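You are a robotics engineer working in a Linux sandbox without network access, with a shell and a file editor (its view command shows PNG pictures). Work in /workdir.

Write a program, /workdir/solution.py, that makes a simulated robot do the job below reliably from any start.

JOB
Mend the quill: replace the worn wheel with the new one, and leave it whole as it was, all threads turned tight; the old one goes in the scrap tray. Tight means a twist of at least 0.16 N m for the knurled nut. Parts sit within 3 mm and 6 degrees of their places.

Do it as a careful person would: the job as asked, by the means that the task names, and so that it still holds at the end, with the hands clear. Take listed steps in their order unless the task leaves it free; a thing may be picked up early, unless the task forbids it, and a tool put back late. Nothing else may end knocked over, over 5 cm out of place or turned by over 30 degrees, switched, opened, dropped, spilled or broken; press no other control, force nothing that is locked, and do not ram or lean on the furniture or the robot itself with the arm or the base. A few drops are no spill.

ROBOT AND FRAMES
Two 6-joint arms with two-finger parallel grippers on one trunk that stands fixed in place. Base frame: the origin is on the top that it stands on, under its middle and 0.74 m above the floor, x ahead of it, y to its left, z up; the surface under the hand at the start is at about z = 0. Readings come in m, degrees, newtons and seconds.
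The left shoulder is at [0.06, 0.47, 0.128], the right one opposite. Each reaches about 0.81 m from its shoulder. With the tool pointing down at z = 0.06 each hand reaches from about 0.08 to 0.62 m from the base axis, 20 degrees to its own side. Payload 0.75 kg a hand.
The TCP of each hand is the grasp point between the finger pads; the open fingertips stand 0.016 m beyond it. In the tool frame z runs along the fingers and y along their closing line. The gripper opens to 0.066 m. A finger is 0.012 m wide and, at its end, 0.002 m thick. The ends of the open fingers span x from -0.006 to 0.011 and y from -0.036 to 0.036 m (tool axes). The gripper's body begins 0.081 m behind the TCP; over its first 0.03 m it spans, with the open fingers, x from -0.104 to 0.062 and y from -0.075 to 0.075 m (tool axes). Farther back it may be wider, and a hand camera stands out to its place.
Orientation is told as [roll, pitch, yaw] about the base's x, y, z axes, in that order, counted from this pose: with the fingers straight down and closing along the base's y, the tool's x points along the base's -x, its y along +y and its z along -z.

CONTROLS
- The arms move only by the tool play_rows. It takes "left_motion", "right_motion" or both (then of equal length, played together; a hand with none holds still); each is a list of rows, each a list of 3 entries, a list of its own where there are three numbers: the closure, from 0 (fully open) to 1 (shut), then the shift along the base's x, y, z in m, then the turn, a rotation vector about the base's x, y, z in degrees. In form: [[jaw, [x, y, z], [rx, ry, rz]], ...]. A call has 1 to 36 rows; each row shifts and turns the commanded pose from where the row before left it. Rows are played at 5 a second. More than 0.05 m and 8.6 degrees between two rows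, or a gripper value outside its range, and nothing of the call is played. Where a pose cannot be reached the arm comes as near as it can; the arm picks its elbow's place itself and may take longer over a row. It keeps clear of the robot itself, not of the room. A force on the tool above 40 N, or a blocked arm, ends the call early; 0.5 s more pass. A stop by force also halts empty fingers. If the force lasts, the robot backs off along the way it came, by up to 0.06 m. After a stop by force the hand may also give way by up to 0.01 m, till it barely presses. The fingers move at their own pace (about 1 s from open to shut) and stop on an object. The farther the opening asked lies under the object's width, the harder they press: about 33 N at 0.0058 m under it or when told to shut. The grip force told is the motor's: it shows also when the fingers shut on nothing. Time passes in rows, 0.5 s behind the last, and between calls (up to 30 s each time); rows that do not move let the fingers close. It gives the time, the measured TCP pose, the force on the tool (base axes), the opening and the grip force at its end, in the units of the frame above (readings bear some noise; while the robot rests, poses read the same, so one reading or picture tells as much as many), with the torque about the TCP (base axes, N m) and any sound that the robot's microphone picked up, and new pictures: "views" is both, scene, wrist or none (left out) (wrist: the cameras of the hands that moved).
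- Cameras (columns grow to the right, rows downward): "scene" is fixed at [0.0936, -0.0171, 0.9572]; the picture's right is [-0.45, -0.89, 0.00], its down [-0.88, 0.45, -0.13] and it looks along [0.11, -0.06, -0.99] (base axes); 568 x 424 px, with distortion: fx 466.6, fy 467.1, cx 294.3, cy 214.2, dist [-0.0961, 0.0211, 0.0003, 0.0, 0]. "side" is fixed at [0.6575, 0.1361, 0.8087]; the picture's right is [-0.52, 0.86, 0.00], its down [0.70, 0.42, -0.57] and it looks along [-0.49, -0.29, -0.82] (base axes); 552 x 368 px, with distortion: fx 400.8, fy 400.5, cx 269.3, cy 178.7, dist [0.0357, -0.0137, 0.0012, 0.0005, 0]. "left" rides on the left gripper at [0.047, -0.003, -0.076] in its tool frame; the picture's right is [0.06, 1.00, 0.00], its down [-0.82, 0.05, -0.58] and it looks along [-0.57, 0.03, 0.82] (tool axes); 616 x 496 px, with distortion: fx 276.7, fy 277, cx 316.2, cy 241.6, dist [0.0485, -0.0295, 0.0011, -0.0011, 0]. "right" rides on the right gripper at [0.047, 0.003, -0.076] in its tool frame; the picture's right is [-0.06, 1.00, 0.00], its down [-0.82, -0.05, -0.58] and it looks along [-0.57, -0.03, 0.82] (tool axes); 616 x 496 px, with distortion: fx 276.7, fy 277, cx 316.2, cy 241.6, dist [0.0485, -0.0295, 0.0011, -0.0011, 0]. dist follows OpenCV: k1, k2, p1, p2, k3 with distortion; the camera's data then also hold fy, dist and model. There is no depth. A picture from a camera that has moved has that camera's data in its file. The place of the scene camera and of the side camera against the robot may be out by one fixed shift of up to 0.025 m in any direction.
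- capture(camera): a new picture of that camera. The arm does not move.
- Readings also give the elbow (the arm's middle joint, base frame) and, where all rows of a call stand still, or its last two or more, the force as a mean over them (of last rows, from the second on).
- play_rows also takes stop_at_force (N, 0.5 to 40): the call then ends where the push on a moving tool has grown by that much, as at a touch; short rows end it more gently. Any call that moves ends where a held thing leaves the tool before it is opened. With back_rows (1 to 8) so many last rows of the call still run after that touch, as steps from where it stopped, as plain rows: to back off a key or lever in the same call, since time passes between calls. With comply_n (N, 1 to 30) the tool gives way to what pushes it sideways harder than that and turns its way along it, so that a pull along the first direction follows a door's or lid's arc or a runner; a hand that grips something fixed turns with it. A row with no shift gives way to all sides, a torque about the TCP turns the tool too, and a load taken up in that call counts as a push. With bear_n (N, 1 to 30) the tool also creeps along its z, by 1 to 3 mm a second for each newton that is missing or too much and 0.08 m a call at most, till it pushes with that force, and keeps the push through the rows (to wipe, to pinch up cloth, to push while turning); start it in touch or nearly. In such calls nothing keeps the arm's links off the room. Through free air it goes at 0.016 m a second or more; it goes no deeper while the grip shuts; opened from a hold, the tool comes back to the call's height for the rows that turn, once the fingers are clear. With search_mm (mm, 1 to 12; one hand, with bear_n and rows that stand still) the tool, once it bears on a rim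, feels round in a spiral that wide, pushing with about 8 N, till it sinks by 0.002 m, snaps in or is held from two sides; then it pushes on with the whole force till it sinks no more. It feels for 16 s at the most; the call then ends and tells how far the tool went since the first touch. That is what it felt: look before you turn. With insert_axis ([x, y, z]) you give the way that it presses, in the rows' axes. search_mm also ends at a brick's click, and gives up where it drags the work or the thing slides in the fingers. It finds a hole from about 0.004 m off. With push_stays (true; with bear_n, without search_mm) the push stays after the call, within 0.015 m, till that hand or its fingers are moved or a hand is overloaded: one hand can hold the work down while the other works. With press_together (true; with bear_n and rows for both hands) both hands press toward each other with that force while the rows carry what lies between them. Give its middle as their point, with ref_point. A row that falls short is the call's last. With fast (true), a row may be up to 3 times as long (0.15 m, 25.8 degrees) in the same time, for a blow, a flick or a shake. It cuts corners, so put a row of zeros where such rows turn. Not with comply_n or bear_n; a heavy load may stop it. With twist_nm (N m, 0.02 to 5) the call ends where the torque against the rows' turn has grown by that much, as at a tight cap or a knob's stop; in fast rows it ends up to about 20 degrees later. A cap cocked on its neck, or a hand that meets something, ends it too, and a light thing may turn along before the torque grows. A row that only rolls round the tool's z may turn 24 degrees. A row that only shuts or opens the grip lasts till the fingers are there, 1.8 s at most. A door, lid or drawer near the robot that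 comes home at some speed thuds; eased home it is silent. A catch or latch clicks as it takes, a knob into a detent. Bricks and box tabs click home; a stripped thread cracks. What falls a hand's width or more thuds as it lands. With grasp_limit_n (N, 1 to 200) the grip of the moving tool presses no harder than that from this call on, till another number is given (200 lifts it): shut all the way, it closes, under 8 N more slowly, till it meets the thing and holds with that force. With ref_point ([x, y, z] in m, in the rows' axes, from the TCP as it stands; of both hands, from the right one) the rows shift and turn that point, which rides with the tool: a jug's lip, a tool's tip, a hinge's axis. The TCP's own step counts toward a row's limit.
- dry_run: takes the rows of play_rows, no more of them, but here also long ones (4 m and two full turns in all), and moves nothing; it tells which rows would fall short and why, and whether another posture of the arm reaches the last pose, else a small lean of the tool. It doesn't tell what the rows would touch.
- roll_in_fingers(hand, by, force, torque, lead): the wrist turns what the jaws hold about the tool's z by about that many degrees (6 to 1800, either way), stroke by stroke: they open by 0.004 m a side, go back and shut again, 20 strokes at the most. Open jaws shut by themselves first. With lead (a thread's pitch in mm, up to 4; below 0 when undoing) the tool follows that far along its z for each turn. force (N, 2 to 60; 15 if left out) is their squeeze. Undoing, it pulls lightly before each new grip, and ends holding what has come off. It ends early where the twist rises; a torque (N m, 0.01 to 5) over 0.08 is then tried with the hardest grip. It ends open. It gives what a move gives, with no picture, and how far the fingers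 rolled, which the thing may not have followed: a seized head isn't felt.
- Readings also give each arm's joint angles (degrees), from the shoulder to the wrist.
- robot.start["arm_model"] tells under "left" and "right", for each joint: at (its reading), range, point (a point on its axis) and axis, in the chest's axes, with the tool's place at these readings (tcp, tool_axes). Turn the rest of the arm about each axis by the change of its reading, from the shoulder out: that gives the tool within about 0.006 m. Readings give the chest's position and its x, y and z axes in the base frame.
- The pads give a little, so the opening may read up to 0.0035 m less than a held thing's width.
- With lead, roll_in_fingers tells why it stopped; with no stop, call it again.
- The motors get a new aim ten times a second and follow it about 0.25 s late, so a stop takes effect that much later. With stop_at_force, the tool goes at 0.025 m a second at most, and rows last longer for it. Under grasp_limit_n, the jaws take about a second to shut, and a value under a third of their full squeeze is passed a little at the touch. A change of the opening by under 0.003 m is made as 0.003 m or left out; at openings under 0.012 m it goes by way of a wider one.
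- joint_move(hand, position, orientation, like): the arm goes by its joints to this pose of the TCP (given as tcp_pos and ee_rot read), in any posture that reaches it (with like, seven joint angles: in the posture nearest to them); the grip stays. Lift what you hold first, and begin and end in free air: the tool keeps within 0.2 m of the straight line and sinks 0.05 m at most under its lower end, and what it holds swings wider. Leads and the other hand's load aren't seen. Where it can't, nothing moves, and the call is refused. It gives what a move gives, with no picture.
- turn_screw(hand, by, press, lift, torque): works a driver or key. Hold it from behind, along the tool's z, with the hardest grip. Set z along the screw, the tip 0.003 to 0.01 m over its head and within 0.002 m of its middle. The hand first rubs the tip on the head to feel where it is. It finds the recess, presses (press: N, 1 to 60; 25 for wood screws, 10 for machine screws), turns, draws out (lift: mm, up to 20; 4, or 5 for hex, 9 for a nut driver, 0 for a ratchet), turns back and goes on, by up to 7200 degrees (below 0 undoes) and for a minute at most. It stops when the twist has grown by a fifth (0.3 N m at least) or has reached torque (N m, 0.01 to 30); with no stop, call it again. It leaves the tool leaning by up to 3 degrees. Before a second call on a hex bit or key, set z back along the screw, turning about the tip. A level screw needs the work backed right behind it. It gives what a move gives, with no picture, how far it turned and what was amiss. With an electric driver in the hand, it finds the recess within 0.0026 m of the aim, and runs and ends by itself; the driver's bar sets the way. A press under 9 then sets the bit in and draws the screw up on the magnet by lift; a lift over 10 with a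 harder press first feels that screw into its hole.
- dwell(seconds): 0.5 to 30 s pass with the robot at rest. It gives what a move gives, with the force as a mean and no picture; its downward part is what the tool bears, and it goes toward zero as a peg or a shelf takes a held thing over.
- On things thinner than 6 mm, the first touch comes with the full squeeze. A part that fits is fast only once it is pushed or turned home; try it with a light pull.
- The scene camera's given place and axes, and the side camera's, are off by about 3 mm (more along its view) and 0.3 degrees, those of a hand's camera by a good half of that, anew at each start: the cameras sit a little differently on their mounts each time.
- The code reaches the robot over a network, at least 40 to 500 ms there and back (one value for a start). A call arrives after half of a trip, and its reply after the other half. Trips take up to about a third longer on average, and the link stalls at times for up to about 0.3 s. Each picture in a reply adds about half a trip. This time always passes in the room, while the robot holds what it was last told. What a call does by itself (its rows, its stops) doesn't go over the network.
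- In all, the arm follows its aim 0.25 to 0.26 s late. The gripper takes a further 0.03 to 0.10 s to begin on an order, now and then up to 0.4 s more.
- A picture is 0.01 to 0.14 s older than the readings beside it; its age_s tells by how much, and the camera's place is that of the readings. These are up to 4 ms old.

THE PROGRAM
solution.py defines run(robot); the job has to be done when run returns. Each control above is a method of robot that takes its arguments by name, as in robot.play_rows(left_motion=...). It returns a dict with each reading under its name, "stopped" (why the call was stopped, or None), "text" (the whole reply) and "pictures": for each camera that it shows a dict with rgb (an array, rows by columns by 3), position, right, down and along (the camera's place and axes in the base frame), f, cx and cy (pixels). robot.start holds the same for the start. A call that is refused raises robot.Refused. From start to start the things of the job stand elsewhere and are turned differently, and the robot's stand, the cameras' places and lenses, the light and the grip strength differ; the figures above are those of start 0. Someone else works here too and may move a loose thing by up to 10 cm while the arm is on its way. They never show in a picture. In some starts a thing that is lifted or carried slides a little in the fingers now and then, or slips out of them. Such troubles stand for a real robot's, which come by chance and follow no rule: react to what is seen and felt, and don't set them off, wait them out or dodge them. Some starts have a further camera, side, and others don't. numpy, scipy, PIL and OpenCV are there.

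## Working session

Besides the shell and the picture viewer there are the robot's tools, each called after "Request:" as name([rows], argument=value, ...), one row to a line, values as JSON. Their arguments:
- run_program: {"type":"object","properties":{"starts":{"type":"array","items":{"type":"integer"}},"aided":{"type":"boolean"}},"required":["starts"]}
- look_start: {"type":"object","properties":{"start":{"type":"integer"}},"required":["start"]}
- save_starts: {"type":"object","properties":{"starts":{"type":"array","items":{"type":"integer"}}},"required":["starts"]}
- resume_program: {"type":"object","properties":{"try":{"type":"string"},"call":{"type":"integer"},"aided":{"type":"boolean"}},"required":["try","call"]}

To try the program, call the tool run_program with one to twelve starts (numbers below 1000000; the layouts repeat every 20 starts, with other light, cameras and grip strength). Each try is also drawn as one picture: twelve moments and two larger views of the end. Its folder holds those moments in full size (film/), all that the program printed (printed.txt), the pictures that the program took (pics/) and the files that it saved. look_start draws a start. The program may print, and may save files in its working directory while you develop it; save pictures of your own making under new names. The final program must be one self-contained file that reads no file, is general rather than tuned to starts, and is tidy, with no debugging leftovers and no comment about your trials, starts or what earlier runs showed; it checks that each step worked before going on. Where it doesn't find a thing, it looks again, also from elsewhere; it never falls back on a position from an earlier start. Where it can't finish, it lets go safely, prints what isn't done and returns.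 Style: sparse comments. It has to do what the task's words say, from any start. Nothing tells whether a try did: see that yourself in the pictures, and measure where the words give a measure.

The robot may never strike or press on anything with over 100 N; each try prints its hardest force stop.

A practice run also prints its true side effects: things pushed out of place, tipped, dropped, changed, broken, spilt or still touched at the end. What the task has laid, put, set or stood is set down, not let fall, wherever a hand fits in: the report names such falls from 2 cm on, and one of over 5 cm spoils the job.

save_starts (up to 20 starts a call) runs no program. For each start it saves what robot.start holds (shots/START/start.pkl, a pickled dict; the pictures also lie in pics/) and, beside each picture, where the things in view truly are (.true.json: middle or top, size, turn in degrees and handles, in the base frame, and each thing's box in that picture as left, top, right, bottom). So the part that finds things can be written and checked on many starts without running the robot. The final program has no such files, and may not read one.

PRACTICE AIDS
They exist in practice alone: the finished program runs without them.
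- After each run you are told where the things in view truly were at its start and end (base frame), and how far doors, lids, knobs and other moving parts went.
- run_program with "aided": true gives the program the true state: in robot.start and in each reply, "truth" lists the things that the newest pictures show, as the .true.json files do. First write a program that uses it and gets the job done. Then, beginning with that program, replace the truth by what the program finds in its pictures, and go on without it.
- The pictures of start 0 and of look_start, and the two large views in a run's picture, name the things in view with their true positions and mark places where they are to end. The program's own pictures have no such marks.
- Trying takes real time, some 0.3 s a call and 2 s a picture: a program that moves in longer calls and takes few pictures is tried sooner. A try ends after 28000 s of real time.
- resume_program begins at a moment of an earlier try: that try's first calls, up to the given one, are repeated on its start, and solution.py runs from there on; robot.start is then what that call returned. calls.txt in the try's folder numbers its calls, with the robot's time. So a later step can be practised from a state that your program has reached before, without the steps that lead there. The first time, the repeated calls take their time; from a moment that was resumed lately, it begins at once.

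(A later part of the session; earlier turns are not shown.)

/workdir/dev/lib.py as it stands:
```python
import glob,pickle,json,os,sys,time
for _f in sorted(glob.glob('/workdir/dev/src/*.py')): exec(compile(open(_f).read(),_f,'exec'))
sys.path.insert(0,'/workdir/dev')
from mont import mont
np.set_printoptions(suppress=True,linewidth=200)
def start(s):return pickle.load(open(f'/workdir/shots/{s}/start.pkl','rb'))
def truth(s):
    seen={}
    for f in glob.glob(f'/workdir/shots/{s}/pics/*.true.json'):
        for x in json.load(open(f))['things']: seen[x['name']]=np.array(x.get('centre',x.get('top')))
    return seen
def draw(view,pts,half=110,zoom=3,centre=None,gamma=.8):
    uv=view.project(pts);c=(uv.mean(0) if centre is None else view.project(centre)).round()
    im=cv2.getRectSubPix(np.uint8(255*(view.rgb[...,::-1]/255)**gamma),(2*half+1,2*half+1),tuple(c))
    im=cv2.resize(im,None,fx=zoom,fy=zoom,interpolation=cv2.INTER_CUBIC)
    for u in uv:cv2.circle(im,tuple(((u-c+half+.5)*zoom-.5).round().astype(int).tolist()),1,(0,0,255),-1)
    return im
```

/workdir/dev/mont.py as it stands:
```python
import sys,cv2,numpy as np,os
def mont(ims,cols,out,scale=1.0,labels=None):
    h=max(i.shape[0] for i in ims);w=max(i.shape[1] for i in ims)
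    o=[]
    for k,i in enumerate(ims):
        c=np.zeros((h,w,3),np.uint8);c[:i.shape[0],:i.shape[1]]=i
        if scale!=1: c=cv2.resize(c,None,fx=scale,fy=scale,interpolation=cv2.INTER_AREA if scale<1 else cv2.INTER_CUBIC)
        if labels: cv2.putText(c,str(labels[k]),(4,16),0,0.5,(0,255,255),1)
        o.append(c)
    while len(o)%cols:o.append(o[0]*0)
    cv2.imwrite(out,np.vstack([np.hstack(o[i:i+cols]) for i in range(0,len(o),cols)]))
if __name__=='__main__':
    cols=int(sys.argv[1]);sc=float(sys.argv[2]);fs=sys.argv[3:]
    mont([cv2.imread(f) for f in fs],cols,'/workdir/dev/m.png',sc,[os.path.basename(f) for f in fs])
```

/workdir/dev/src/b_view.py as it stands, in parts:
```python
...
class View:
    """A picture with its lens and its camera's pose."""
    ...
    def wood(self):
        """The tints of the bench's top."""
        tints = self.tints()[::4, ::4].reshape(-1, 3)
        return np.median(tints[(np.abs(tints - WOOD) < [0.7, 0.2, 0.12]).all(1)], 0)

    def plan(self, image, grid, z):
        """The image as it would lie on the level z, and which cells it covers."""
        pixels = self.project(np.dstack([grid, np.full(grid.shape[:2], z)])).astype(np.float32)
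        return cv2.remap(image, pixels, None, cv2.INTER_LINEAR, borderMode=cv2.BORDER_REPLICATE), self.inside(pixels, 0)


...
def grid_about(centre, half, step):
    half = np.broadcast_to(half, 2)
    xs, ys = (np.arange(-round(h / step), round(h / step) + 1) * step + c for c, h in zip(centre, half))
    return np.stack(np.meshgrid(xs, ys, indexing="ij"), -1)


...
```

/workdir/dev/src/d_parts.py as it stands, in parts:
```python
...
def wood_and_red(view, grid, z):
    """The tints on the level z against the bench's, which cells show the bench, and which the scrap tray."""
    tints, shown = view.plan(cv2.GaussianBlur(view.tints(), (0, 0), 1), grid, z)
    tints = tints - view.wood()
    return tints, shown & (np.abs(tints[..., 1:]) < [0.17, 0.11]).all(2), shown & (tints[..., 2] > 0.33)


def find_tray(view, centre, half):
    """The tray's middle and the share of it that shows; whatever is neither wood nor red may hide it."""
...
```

```bash
cd /workdir && cut -c1-250 runs/008_start4/trace.txt | grep -v truth | sed -n '1,75p'
```

```text
1 t3 l views.park.travel.move                 tcp [388.2 494.6 250.2] yaw -0 tilt [-0.7 -0.8] F [-9.5 -0.7 -5.5] Tz 0.02 op 0.0659 0.0 
2 t7 r views.park.travel.move                 tcp [ 388.5 -496.6  252.2] yaw -0 tilt [-1.   0.8] F [-10.3   1.8  -6.4] Tz -0.03 op 0.0659 0.0 
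3 capture
    notice new wheel True [0.374 0.281 0.032]
    notice_tray True [ 0.313 -0.189]
=== checkpoint unscrew call 3
4 t9 l unscrew.engage.calibrate.grip          tcp [ 68.  450.1 250.9] yaw 0 tilt [-0.4 -0.8] F [-6.8 -0.4 -2.9] Tz 0.01 op 0.0659 0.0 
5 t13 l engage.calibrate.travel.move           tcp [-26.2  42.8 235. ] yaw -58 tilt [-0.3  0.3] F [-8.9 12.5 -7.8] Tz 0.02 op 0.0659 0.0 
6 t14 l engage.calibrate.sight.look            tcp [-26.3  42.  235.6] yaw -58 tilt [-0.4  0.5] F [-8.1 14.3 -8.1] Tz -0.01 op 0.0659 0.1 
    learn surprise [13.36  2.59  2.01  3.81 -1.68  0.88]
    sight True
7 t16 l engage.calibrate.travel.move           tcp [ 27.7  88.1 208.2] yaw -93 tilt [-1.2 -0.5] F [  9.3 -11.3   3. ] Tz 0.01 op 0.0659 0.0 
8 t17 l engage.calibrate.sight.look            tcp [ 27.7  88.4 208.3] yaw -93 tilt [-1.3 -0.5] F [ 7.2 -9.   0.5] Tz 0.02 op 0.0659 0.0 
    learn surprise [ 1.66  0.78 -0.69 -0.11  0.13  0.13]
    sight True
9 t20 l engage.calibrate.travel.move           tcp [-91.7  14.6 212.7] yaw -23 tilt [1. 2.] F [-4.7 12.2 -5.2] Tz -0.02 op 0.0659 0.0 
10 t21 l engage.calibrate.sight.look            tcp [-91.8  14.5 212.7] yaw -23 tilt [1. 2.] F [-2.2  6.2 -2.5] Tz -0.03 op 0.0659 0.0 
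    learn surprise [-3.11  1.11 -0.85  0.23 -0.38  0.02]
    sight True
11 t23 l engage.calibrate.travel.move           tcp [-53.3  81.3 190.9] yaw -58 tilt [-1.1 -0.1] F [  7.1 -13.    3.7] Tz -0.03 op 0.0659 0.1 
12 t24 l engage.calibrate.sight.look            tcp [-53.1  82.2 190. ] yaw -58 tilt [-1.1 -0.1] F [  6.5 -10.9   3.4] Tz 0.02 op 0.0659 0.1 
    learn surprise [-0.8   1.44 -1.9  -0.12 -0.06  0.04]
    sight True
13 t25 l engage.calibrate.travel.move           tcp [-15.2  25.9 197.3] yaw -58 tilt [-0.6 -0.1] F [-8.2 12.6 -5.9] Tz 0.02 op 0.0659 0.1 
14 t26 l engage.calibrate.sight.look            tcp [-14.7  25.1 197.6] yaw -58 tilt [-0.6 -0.1] F [-7.3 12.9 -6.3] Tz 0.02 op 0.0659 0.1 
    learn surprise [ 0.07 -0.67 -0.09  0.04 -0.06 -0.01]
    sight True
15 t27 l engage.calibrate.travel.move           tcp [  1.6   2.3 169.2] yaw -58 tilt [0.1 0.2] F [ 2.8 -2.4  5.1] Tz 0.01 op 0.0659 0.0 
16 t28 l engage.calibrate.sight.look            tcp [  1.5   2.2 168.5] yaw -58 tilt [0.1 0.2] F [ 1.7 -2.   4.1] Tz 0.0 op 0.0659 0.0 
    learn surprise [ 0.79 -0.55 -0.33  0.06  0.   -0.05]
    sight True
17 t29 l unscrew.travel.move                    tcp [  1.5   0.6 168. ] yaw -58 tilt [0.2 0.2] F [ 2.8 -4.4  4.2] Tz -0.05 op 0.0659 0.0 
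18 t30 l unscrew.grip                           tcp [  1.3  -0.3 167.5] yaw -58 tilt [ 0.3 -0. ] F [ 2.3 -3.5  3. ] Tz -0.01 op 0.0441 0.1 
19 t31 l unscrew.look                           tcp [  1.2  -0.2 167.2] yaw -58 tilt [0.3 0.1] F [ 1.9 -2.3  3.8] Tz -0.02 op 0.0441 0.1 
    fit nut moved [-0.06 -0.35 -0.04 -0.   -0.    0.  ] share 0.51
20 t32 l unscrew.settle                         tcp [ -1.1   1.1 155.1] yaw -58 tilt [-0.4  0.2] F [ 5.6 -9.4  4.5] Tz 0.0 op 0.0441 0.0 
21 t33 l unscrew.settle                         tcp [  0.5  -0.1 154.8] yaw -58 tilt [ 0.  -0.1] F [ 2.  -3.9  1.7] Tz -0.01 op 0.0441 0.0 
22 t34 l unscrew.lower.move                     tcp [ -0.7   1.2 146.6] yaw -58 tilt [-0.1  0.2] F [ 4.1 -3.9  3.9] Tz -0.03 op 0.0441 0.0 
23 t36 l unscrew.lower.move                     tcp [ -1.2   2.2 136.8] yaw -58 tilt [-0.2  0.3] F [0.2 0.6 2.9] Tz 0.04 op 0.0441 0.0 
24 t38 l unscrew.grip_nut.roll_to               tcp [ -3.1   3.7 134.9] yaw -217 tilt [-0.4  1.9] F [-5.4 10.3 -2.3] Tz 0.01 op 0.0441 0.0 
25 t39 l unscrew.grip_nut.settle                tcp [  0.   -0.7 136.2] yaw -218 tilt [-0.   0.2] F [  7.8 -14.1   0.5] Tz 0.02 op 0.0441 0.1 
26 t40 l unscrew.grip_nut.settle                tcp [  0.3  -1.  140.3] yaw -218 tilt [ 0.2 -0.4] F [  9.7 -14.9   1.4] Tz -0.01 op 0.0441 0.0 
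27 t41 l unscrew.grip_nut.settle                tcp [ -0.4   2.3 136.5] yaw -217 tilt [0.1 0.5] F [ 2.8 -3.9 -0.7] Tz 0.03 op 0.0441 0.1 
28 t42 l unscrew.grip_nut.settle                tcp [ -0.1   0.9 139.4] yaw -217 tilt [0.1 0.1] F [-3.2  6.2 -5.5] Tz 0.0 op 0.0441 0.1 
29 t42 l unscrew.grip_nut.relax                 tcp [ -0.1   0.6 139.6] yaw -217 tilt [ 0.1 -0. ] F [ 0.2 -0.6 -2.6] Tz 0.01 op 0.0441 0.1 
30 t44 l unscrew.grip_nut.grip                  tcp [ -1.2   1.2 139.8] yaw -217 tilt [-0.2  0.2] F [-0.1 -0.9  0.1] Tz -0.03 op 0.0308 33.1 
31 t45 l unscrew.roll_to                        tcp [ -1.2   1.  140.1] yaw -179 tilt [-0.3  0.1] F [ 6.1 -9.9  5. ] Tz -0.07 op 0.0308 32.9 
32 t49 l unscrew.roll_to                        tcp [ -1.    1.6 141.2] yaw 102 tilt [ 0.7 -0.3] F [-5.2  6.7 -3.7] Tz -0.04 op 0.0308 32.0 
33 t50 l unscrew.grip                           tcp [ -1.1   2.  141.4] yaw 103 tilt [ 0.6 -0.2] F [-2.3  2.2 -2.6] Tz 0.0 op 0.0441 0.1 
34 t51 l unscrew.look                           tcp [ -1.    2.  141.5] yaw 103 tilt [ 0.6 -0.3] F [-2.2  2.  -3.4] Tz 0.0 op 0.0441 0.0 
    fit nut moved [-0.4  -0.4   2.97  0.    0.   -0.  ] share 0.75
35 t54 l unscrew.grip_nut.roll_to               tcp [  0.4   3.2 145.1] yaw -217 tilt [ 0.2 -0.2] F [-6.9 10.8 -4.6] Tz 0.02 op 0.0441 0.1 
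36 t55 l unscrew.grip_nut.settle                tcp [ -1.1  -0.9 140.5] yaw -218 tilt [0.1 0.1] F [-7.9 14.9 -5.7] Tz -0.03 op 0.0441 0.0 
37 t56 l unscrew.grip_nut.settle                tcp [  1.2  -1.7 145.7] yaw -217 tilt [ 0.1 -0.2] F [-3.5  6.  -1.7] Tz -0.03 op 0.0441 0.1 
38 t57 l unscrew.grip_nut.settle                tcp [  0.9  -1.5 144.7] yaw -217 tilt [ 0.1 -0. ] F [ 3.2 -4.6  3.2] Tz 0.02 op 0.0441 0.1 
39 t58 l unscrew.grip_nut.settle                tcp [ -0.9   0.4 141.5] yaw -217 tilt [-0.2  0.5] F [0.3 0.6 0.3] Tz -0.02 op 0.0441 0.1 
40 t59 l unscrew.grip_nut.settle                tcp [ -0.4   0.3 142.2] yaw -217 tilt [0.  0.4] F [-2.8  5.3 -5.8] Tz 0.01 op 0.0441 0.1 
41 t60 l unscrew.grip_nut.relax                 tcp [ -0.4   0.1 142.2] yaw -217 tilt [-0.   0.4] F [-0.4  1.5 -0.7] Tz -0.05 op 0.0441 0.2 
42 t61 l unscrew.grip_nut.grip                  tcp [  0.    0.4 142.3] yaw -217 tilt [-0.   0.4] F [-1.7  2.8 -1.3] Tz 0.0 op 0.0312 32.9 
43 t64 l unscrew.roll_to                        tcp [ -0.5   0.2 143.5] yaw 101 tilt [0.5 0.1] F [-7.2 12.9 -8. ] Tz 0.0 op 0.0308 32.8 
44 t66 l unscrew.grip                           tcp [ -0.8   0.  143.6] yaw 102 tilt [0.4 0.1] F [-0.6  1.7 -0.1] Tz 0.0 op 0.0441 0.0 
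45 t66 l unscrew.look                           tcp [ -0.8   0.1 143.6] yaw 102 tilt [0.4 0.1] F [-1.   1.3 -0.5] Tz 0.01 op 0.0441 0.0 
    fit nut moved [-0.55  0.72 -1.18 -0.    0.    0.  ] share 0.60
46 t70 l unscrew.grip_nut.roll_to               tcp [  0.1   0.8 146.2] yaw -217 tilt [0.2 0.2] F [-5.1 10.9 -3.5] Tz -0.01 op 0.0441 0.0 
47 t71 l unscrew.grip_nut.settle                tcp [ -2.1  -0.8 142.8] yaw -218 tilt [-0.1 -0.1] F [ 3.8 -6.2  5. ] Tz -0.01 op 0.0441 0.0 
48 t72 l unscrew.grip_nut.settle                tcp [ -0.7  -0.2 143.4] yaw -218 tilt [ 0.2 -0.1] F [-7.9 10.4 -5.5] Tz 0.05 op 0.0441 0.0 
49 t73 l unscrew.grip_nut.relax                 tcp [ -0.6  -0.3 143.7] yaw -218 tilt [ 0.2 -0.1] F [-5.6  8.4 -3. ] Tz 0.02 op 0.0441 0.0 
50 t74 l unscrew.grip_nut.grip                  tcp [  0.2   0.1 143.7] yaw -218 tilt [0.2 0. ] F [-5.   9.1  0.5] Tz 0.02 op 0.0308 32.8 
51 t77 l unscrew.roll_to                        tcp [ -0.8  -0.  144.7] yaw 102 tilt [ 0.5 -0.1] F [-7.7 13.1 -7.9] Tz -0.01 op 0.0308 32.6 
52 t79 l unscrew.grip                           tcp [ -1.    0.3 144.8] yaw 102 tilt [ 0.4 -0.1] F [-7.4 10.7 -4.9] Tz 0.03 op 0.0441 0.1 
53 t79 l unscrew.look                           tcp [ -0.9   0.1 145. ] yaw 102 tilt [ 0.4 -0.1] F [-5.4  9.3 -3.5] Tz -0.02 op 0.0441 0.0 
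    fit nut moved [-0.99  0.51 -0.35 -0.   -0.    0.  ] share 0.64
54 t83 l unscrew.grip_nut.roll_to               tcp [ -0.4   0.9 146.4] yaw -217 tilt [ 0.1 -0.2] F [-7.5 11.5 -3.2] Tz -0.01 op 0.0441 0.0 
55 t84 l unscrew.grip_nut.settle                tcp [  0.3  -0.2 139.3] yaw -218 tilt [-0.2  0.2] F [-4.4  7.1  0.1] Tz -0.02 op 0.0441 0.0 
56 t85 l unscrew.grip_nut.settle                tcp [  0.2  -0.1 139.8] yaw -218 tilt [-0.   0.3] F [-1.5  3.  -5. ] Tz -0.01 op 0.0441 0.0 
```

```bash
cd /workdir && cut -c1-330 runs/008_start4/trace.txt | sed -n '/checkpoint scrap/,$p'
```

```text
=== checkpoint scrap call 128
129 t183 l engage.park.travel.move                tcp [-93.3 133.5  62.1] yaw -110 tilt [-0.2 -0.3] F [ 1.7  0.1 -6.4] Tz 0.03 op 0.0519 0.0 
130 t187 l engage.park.travel.move                tcp [ 68.6 441.8 248.7] yaw -0 tilt [-0.5  0.8] F [-9.5 -0.1 -5.9] Tz 0.0 op 0.0519 0.1 
131 t188 r strip.engage.calibrate.grip            tcp [  70.4 -544.4  251.2] yaw -0 tilt [-1.  1.] F [-0.1 -0.5 -0.6] Tz 0.02 op 0.0659 0.1 
132 t192 r engage.calibrate.travel.move           tcp [-45.7 -90.  238. ] yaw 63 tilt [ 8.9 17.9] F [ -5.6 -11.6  -5.4] Tz -0.06 op 0.0659 0.0 
133 t193 r engage.calibrate.sight.look            tcp [-45.2 -88.3 238. ] yaw 63 tilt [ 8.8 17.9] F [ -5.3 -12.2  -4.7] Tz -0.04 op 0.0659 0.0 
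   truth [('new wh', [0.368, 0.286, 0.016], 0), ('wheel ', [0.225, 0.182, 0.005], 0), ('knurle', [0.165, 0.102, 0.008], 0), ('worn w', [0.315, 0.05, 0.092], 0), ('scrap ', [0.305, -0.183, 0.013], 0)]
    learn surprise [-0.9  -2.07  9.39  2.83  2.65  0.61]
    sight True
134 t195 r engage.calibrate.travel.move           tcp [-115.2  -68.7  207.9] yaw 29 tilt [18.6  8.8] F [ -1.8 -14.2  -6.2] Tz 0.14 op 0.0659 0.1 
135 t196 r engage.calibrate.sight.look            tcp [-115.2  -68.7  207.6] yaw 28 tilt [18.5  8.5] F [ -1.2 -14.2  -5.1] Tz 0.11 op 0.0659 0.1 
   truth [('new wh', [0.368, 0.286, 0.016], 0), ('wheel ', [0.225, 0.182, 0.005], 0), ('knurle', [0.165, 0.102, 0.008], 0), ('worn w', [0.315, 0.05, 0.092], 0), ('scrap ', [0.305, -0.183, 0.013], 0)]
    learn surprise [-5.61  0.3  -5.43 -0.2  -0.21  0.53]
    sight True
136 t199 r engage.calibrate.travel.move           tcp [   9.9 -132.3  212.4] yaw 98 tilt [-4.9 19.3] F [-10.5 -10.9  -5.5] Tz -0.08 op 0.0659 0.0 
137 t200 r engage.calibrate.sight.look            tcp [  10.8 -132.6  212.6] yaw 98 tilt [-5.1 19.3] F [ -9.3 -10.9  -6.2] Tz -0.06 op 0.0659 0.0 
   truth [('new wh', [0.368, 0.286, 0.016], 0), ('wheel ', [0.225, 0.182, 0.005], 0), ('knurle', [0.165, 0.102, 0.008], 0), ('worn w', [0.315, 0.05, 0.092], 0), ('scrap ', [0.305, -0.183, 0.013], 0)]
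    learn surprise [ 3.16 -0.3   1.56  0.14  0.33 -0.16]
    sight True
138 t202 r engage.calibrate.travel.move           tcp [ -66.9 -134.6  190.1] yaw 63 tilt [ 9.3 16.9] F [ 6.1 12.2  3.2] Tz -0.02 op 0.0659 0.2 
139 t203 r engage.calibrate.sight.look            tcp [ -67.  -134.8  190.1] yaw 63 tilt [ 9.3 16.9] F [ 6.8 12.8  2.8] Tz -0.02 op 0.0659 0.0 
   truth [('new wh', [0.368, 0.286, 0.016], 0), ('wheel ', [0.225, 0.182, 0.005], 0), ('knurle', [0.165, 0.102, 0.008], 0), ('worn w', [0.315, 0.05, 0.092], 0), ('scrap ', [0.305, -0.183, 0.013], 0)]
    learn surprise [-0.3  -1.5  -0.64 -0.29  0.    0.  ]
    sight True
140 t204 r engage.calibrate.travel.move           tcp [-37.9 -72.5 197.5] yaw 63 tilt [ 9.  16.9] F [ -5.4 -13.   -6. ] Tz 0.04 op 0.0659 0.1 
141 t205 r engage.calibrate.sight.look            tcp [-37.6 -71.4 197.5] yaw 63 tilt [ 9.1 17. ] F [ -5.6 -13.3  -5.1] Tz 0.05 op 0.0659 0.1 
   truth [('new wh', [0.368, 0.286, 0.016], 0), ('wheel ', [0.225, 0.182, 0.005], 0), ('knurle', [0.165, 0.102, 0.008], 0), ('worn w', [0.315, 0.05, 0.092], 0), ('scrap ', [0.305, -0.183, 0.013], 0)]
    learn surprise [-1.13  1.31 -0.62 -0.15 -0.26 -0.14]
    sight True
142 t206 r engage.calibrate.travel.move           tcp [-25.8 -47.  167.3] yaw 63 tilt [ 8.6 16.9] F [ -7.3 -11.9  -4.1] Tz -0.03 op 0.0659 0.0 
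143 t207 r engage.calibrate.sight.look            tcp [-25.4 -46.5 167.1] yaw 63 tilt [ 8.6 16.9] F [ -7.4 -12.9  -2.4] Tz -0.06 op 0.0659 0.1 
   truth [('new wh', [0.368, 0.286, 0.016], 0), ('wheel ', [0.225, 0.182, 0.005], 0), ('knurle', [0.165, 0.102, 0.008], 0), ('worn w', [0.315, 0.05, 0.092], 0), ('scrap ', [0.305, -0.183, 0.013], 0)]
    learn surprise [-0.14  0.27 -0.45  0.2  -0.23  0.01]
    sight True
144 t208 r scrap.strip.grip                       tcp [-24.9 -45.8 167.1] yaw 63 tilt [ 8.7 17. ] F [ -5.5 -12.4  -1.9] Tz -0.02 op 0.0659 0.0 
145 t209 r scrap.strip.travel.move                tcp [  0.3  -3.8 172.9] yaw 63 tilt [ 9.1 18.1] F [0.2 2.3 3.8] Tz -0.05 op 0.0659 0.1 
146 t210 r scrap.strip.sight.look                 tcp [  0.5  -3.6 172.5] yaw 63 tilt [ 9.1 18.1] F [0.6 0.9 3.9] Tz -0.08 op 0.0659 0.0 
   truth [('new wh', [0.368, 0.286, 0.016], 0), ('wheel ', [0.225, 0.182, 0.005], 0), ('knurle', [0.165, 0.102, 0.008], 0), ('worn w', [0.315, 0.05, 0.092], 0), ('scrap ', [0.305, -0.183, 0.013], 0)]
    learn surprise [ 0.4   0.81  0.27  0.24  0.12 -0.05]
    sight True
147 t211 r scrap.strip.move                       tcp [ -0.8  -5.2 135.4] yaw 63 tilt [ 8.7 17.4] F [1.6 2.5 5.8] Tz 0.01 op 0.0659 0.0 
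148 t212 r scrap.strip.look                       tcp [ -1.   -5.3 134.9] yaw 63 tilt [ 8.6 17.3] F [2.  2.3 4.9] Tz -0.02 op 0.0659 0.0 
   truth [('new wh', [0.368, 0.286, 0.016], 0), ('wheel ', [0.225, 0.182, 0.005], 0), ('knurle', [0.165, 0.102, 0.008], 0), ('worn w', [0.315, 0.05, 0.092], 0), ('scrap ', [0.305, -0.183, 0.013], 0)]
    fit worn wheel moved [-0.33 -0.03  1.17 -0.   -0.    0.  ] share 0.83
149 t213 r scrap.strip.take.settle                tcp [ -0.7  -3.1 127.8] yaw 64 tilt [ 8.6 17.6] F [1.3 2.1 5.2] Tz -0.02 op 0.0659 0.2 
150 t214 r scrap.strip.take.settle                tcp [ -1.9  -3.6 127.2] yaw 64 tilt [ 8.3 17.4] F [ -5.1 -11.4  -5.2] Tz -0.02 op 0.0659 0.1 
151 t215 r scrap.strip.take.settle                tcp [ -1.8  -2.6 130. ] yaw 64 tilt [ 8.3 17.6] F [ -4.9 -12.   -4.9] Tz 0.08 op 0.0659 0.0 
152 t216 r strip.take.lower.move                  tcp [ -3.2  -2.3 122.2] yaw 63 tilt [ 8.8 17.3] F [1.  2.2 5. ] Tz 0.01 op 0.0659 0.1 
153 t217 r strip.take.lower.move                  tcp [ -3.5  -2.7 112.8] yaw 63 tilt [ 8.8 17.3] F [0.8 4.2 4.6] Tz -0.02 op 0.0659 0.0 
154 t218 r strip.take.lower.move                  tcp [ -1.3  -4.5 105.1] yaw 63 tilt [ 8.9 17.4] F [0.9 3.3 5.2] Tz -0.03 op 0.0659 0.0 
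155 t220 r scrap.strip.take.settle                tcp [ -1.4  -3.2 105.3] yaw 63 tilt [ 8.9 17.7] F [-3.2 -7.7 -1.5] Tz -0.04 op 0.0659 0.1 
156 t221 r scrap.strip.take.settle                tcp [ -1.3  -3.  105.5] yaw 63 tilt [ 8.9 17.8] F [-2.1 -4.5 -2.1] Tz -0.01 op 0.0659 0.0 
157 t222 r scrap.strip.take.settle                tcp [ -1.3  -2.9 105.6] yaw 63 tilt [ 8.9 17.8] F [-3.5 -8.6 -3.8] Tz -0.01 op 0.0659 0.1 
158 t222 r scrap.strip.take.relax                 tcp [ -2.   -3.3 105.5] yaw 64 tilt [ 8.7 17.7] F [-2.8 -6.4 -2. ] Tz 0.0 op 0.0659 0.1 
159 t224 r scrap.strip.take.grip                  tcp [ -2.   -3.3 105.5] yaw 64 tilt [ 8.7 17.7] F [-0.2 -2.  -0.1] Tz 0.04 op 0.055 32.5 
160 t225 r scrap.strip.draw_off.move              tcp [ -1.8  -2.9 111.6] yaw 64 tilt [ 8.5 17.5] foot [-0.1  0.2 83.2] ax [0.2 0.3] F [-3.1 -7.3 -7.7] Tz -0.01 op 0.055 33.2 
161 t226 r scrap.strip.draw_off.move              tcp [ -1.9  -2.7 118. ] yaw 63 tilt [ 8.4 17.3] foot [-0.3  0.3 89.6] ax [0.3 0.4] F [-0.1 -2.2 -8.9] Tz 0.03 op 0.055 32.7 
162 t228 r scrap.strip.draw_off.move              tcp [ -1.4  -2.  132.7] yaw 64 tilt [ 8.5 17.2] foot [  0.2   1.  104.3] ax [0.2 0.6] F [ -0.3  -3.1 -10.3] Tz 0.0 op 0.055 32.8 
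163 t229 r scrap.strip.draw_off.move              tcp [ -0.6   0.5 155.7] yaw 64 tilt [ 8.9 18.4] foot [  1.3   4.2 127.4] ax [-0.3 -0.7] F [ 2.6  3.  -6.7] Tz 0.0 op 0.055 33.1 
164 t230 r scrap.strip.draw_off.move              tcp [ -1.7  -0.4 163.9] yaw 64 tilt [ 8.9 18.5] foot [  0.1   3.3 135.6] ax [-0.3 -0.9] F [-0.4 -0.2 -9.7] Tz -0.02 op 0.055 32.2 
165 t231 r scrap.strip.draw_off.move              tcp [ -1.6  -1.5 180.8] yaw 63 tilt [ 8.9 18.2] foot [  0.2   2.1 152.5] ax [-0.2 -0.5] F [-4.6 -9.5 -7.8] Tz 0.03 op 0.055 33.0 
    stance [48. 21.]
166 t234 r scrap.travel.move                      tcp [ -15.9 -239.5  107.6] yaw 48 tilt [13.9 15.8] foot [ -12.9 -236.3   79.4] ax [-1. -1.] F [ 7.4 10.  -1.7] Tz -0.04 op 0.055 32.4 
167 t234 r scrap.examine.look                     tcp [ -16.1 -240.2  107.4] yaw 48 tilt [14.  15.8] foot [ -13.1 -237.    79.1] ax [-1.1 -1. ] F [ 7.5 10.  -2.2] Tz -0.04 op 0.055 32.9 
   truth [('new wh', [0.368, 0.286, 0.016], 0), ('wheel ', [0.225, 0.182, 0.005], 0), ('knurle', [0.165, 0.102, 0.008], 0), ('worn w', [0.304, -0.186, 0.093], 2), ('scrap ', [0.305, -0.183, 0.013], 0)]
    fit worn wheel moved [ 0.21 -0.05 -0.84  0.13  0.44 -0.  ] share 0.84
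    notice_tray True [ 0.29912174 -0.20581739]
    stance [48. 21.]
168 t235 r scrap.travel.move                      tcp [ -23.6 -252.2  102. ] yaw 48 tilt [14.4 16.7] foot [ -20.8 -249.1   74.5] ax [-1.2 -1.7] F [ 7.   8.9 -2.9] Tz 0.0 op 0.055 32.9 
169 t236 r scrap.examine.look                     tcp [ -23.8 -252.9  102. ] yaw 48 tilt [14.5 16.7] foot [ -21.  -249.8   74.5] ax [-1.3 -1.7] F [ 8.   8.6 -2.9] Tz -0.05 op 0.055 32.8 
   truth [('new wh', [0.368, 0.286, 0.016], 0), ('wheel ', [0.225, 0.182, 0.005], 0), ('knurle', [0.165, 0.102, 0.008], 0), ('worn w', [0.297, -0.199, 0.088], 3), ('scrap ', [0.305, -0.183, 0.013], 0)]
    fit worn wheel moved [ 0.01  0.   -0.    0.04 -0.01 -0.  ] share 0.83
    notice_tray True [ 0.28243255 -0.22457415]
    stance [48. 21.]
170 t237 r scrap.travel.move                      tcp [ -39.5 -270.5  102.1] yaw 48 tilt [14.4 16.9] foot [ -36.7 -267.3   74.6] ax [-1.3 -1.9] F [ 6.   9.3 -2.1] Tz 0.05 op 0.055 32.9 
171 t238 r scrap.examine.look                     tcp [ -40.  -271.1  102.1] yaw 48 tilt [14.5 17. ] foot [ -37.2 -267.9   74.7] ax [-1.4 -2. ] F [ 6.4  9.2 -1.8] Tz 0.01 op 0.055 32.7 
   truth [('new wh', [0.368, 0.286, 0.016], 0), ('wheel ', [0.225, 0.182, 0.005], 0), ('knurle', [0.165, 0.102, 0.008], 0), ('worn w', [0.281, -0.217, 0.088], 3), ('scrap ', [0.305, -0.183, 0.013], 0)]
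    fit worn wheel moved [ 0.   -0.    0.    0.01 -0.01 -0.  ] share 0.84
    notice_tray True [ 0.25590425 -0.24759302]
    stance [49. 21.]
172 t239 r scrap.travel.move                      tcp [ -64.4 -293.2  101.3] yaw 49 tilt [14.6 17.2] foot [ -61.4 -290.    73.8] ax [-1.8 -1.9] F [ 7.   8.1 -2.2] Tz 0.02 op 0.055 32.7 
173 t240 r scrap.examine.look                     tcp [ -65.1 -293.5  100.9] yaw 49 tilt [14.5 17. ] foot [ -62.2 -290.4   73.4] ax [-1.7 -1.7] F [ 6.9  8.7 -3.9] Tz 0.05 op 0.055 32.5 
   truth [('new wh', [0.368, 0.286, 0.016], 0), ('wheel ', [0.225, 0.182, 0.005], 0), ('knurle', [0.165, 0.102, 0.008], 0), ('worn w', [0.256, -0.24, 0.086], 3), ('scrap ', [0.305, -0.183, 0.013], 0)]
    fit worn wheel moved [ 0.01 -0.   -0.01 -0.01  0.01  0.  ] share 0.83
    notice_tray False [ 0.25590425 -0.24759302]
174 t242 r scrap.put.move                         tcp [ -68.5 -296.    56.6] yaw 49 tilt [14.4 16.8] foot [ -65.7 -293.    29.1] ax [-1.4 -1.7] F [-1.  -1.3 14.6] Tz 0.01 op 0.0554 32.7 
175 t243 r scrap.put.settle                       tcp [ -66.2 -293.    48.2] yaw 49 tilt [14.2 17. ] foot [ -63.5 -289.9   20.7] ax [-1.2 -1.8] F [-8.6 -7.4 26.1] Tz 0.0 op 0.0554 32.9 
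176 t244 r scrap.put.settle                       tcp [ -66.1 -293.    46.4] yaw 49 tilt [13.8 16.8] foot [ -63.6 -290.    18.9] ax [-0.8 -1.6] F [-0.4  0.5  0.3] Tz -0.03 op 0.055 33.0 stopped in row 2 (right hand): the force on the tool passed its limit at 40 N (the readings are from after the stop); the commanded pose is now 
177 t245 r scrap.put.settle                       tcp [ -66.1 -293.2   46.4] yaw 49 tilt [13.8 16.7] foot [ -63.5 -290.2   18.9] ax [-0.9 -1.4] F [-7.2 -7.8 20.6] Tz 0.17 op 0.055 32.5  stops so far=1, the hardest at 40 N
178 t246 r scrap.put.lower.move                   tcp [ -66.2 -293.2   46.6] yaw 48 tilt [13.6 15.7] foot [ -63.8 -290.7   19.1] ax [-0.5 -0.6] F [ -8.3 -13.7  20.8] Tz 0.14 op 0.055 32.4  stops so far=1, the hardest at 40 N
179 t247 r scrap.put.lift.move                    tcp [ -70.3 -297.2   66.2] yaw 49 tilt [12.4 14.5] foot [ -68.4 -295.4   38.6] ax [0.6 1. ] F [  0.7   0.9 -11. ] Tz -0.02 op 0.055 33.0  stops so far=1, the hardest at 40 N
```

```bash
cd /workdir/dev && grep -n "stopped in" ../runs/008_start4/trace.txt | cut -c150-; cat > show.py <<'E'
from lib import *
run=sys.argv[1];ns=[int(a) for a in sys.argv[3:]];S=pickle.load(open(f'/workdir/runs/{run}/shots.pkl','rb'))
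sel=[s for s in S if s['n'] in ns]
mont([s['pic']['rgb'][...,::-1] for s in sel],min(len(sel),3 if len(sel)<10 else 4),'/workdir/dev/m.png',float(sys.argv[2]),['%d %s'%(s['n'],s['tag']) for s in sel])
E
python show.py 008_start4 1 143 146 148 167 169 171
```

```text
 [-0.4  0.5  0.3] Tz -0.03 op 0.055 33.0 stopped in row 2 (right hand): the force on the tool passed its limit at 40 N (the readings are from after the stop); the commanded pose is now the measured one stops so far=1, the hardest at 40 N
```

View /workdir/dev/m.png

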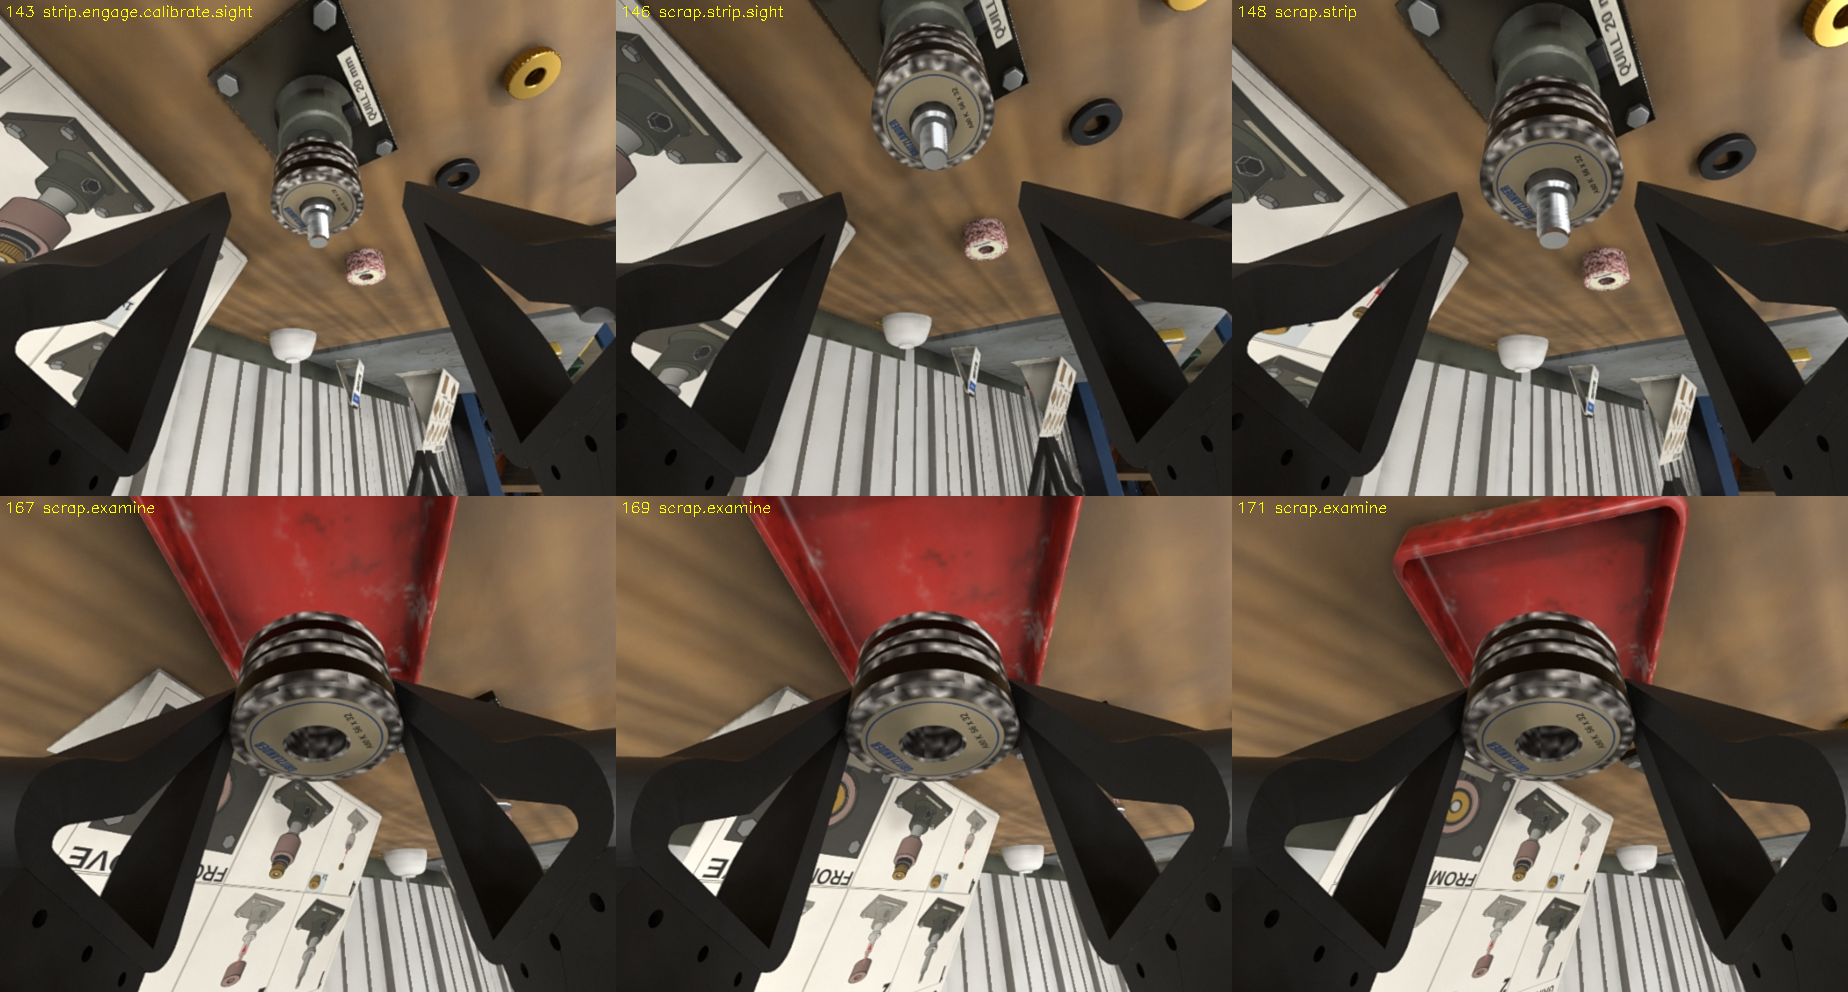

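```bash
cd /workdir/dev && cat > t16.py <<'E'
from lib import *
S=pickle.load(open('../runs/008_start4/shots.pkl','rb'));ims=[]
for s in S:
    if s['n'] in(167,169,171,173):
        v=View(s['pic']);v.pose=s['cam'];G=grid_about((.313,-.189),.2,.001);t,w,r=wood_and_red(v,G,.015)
        im=np.uint8(v.plan(v.rgb,G,.015)[0][...,::-1]).copy();im[w]=im[w]*.5+[0,100,0];im[r]=[0,0,255];ims.append(im[::-1,::-1].copy());print(v.wood(),find_tray(v,(.313,-.189),.14))
mont(ims,4,'m.png')
E
python t16.py
```

```text
[ 4.6733346  -0.38516235  0.20340109] (array([ 0.29912174, -0.20581739]), np.float64(0.41646270921683815))
[ 4.721255   -0.38565493  0.20359898] (array([ 0.28456129, -0.22183871]), np.float64(0.40311465321711626))
[ 4.671637   -0.3878746   0.20585203] (array([ 0.25684, -0.2468 ]), np.float64(0.33563019429664925))
[ 4.5580683  -0.38986588  0.20945835] (array([ 0.30283333, -0.191     ]), np.float64(0.07853170189098999))
```

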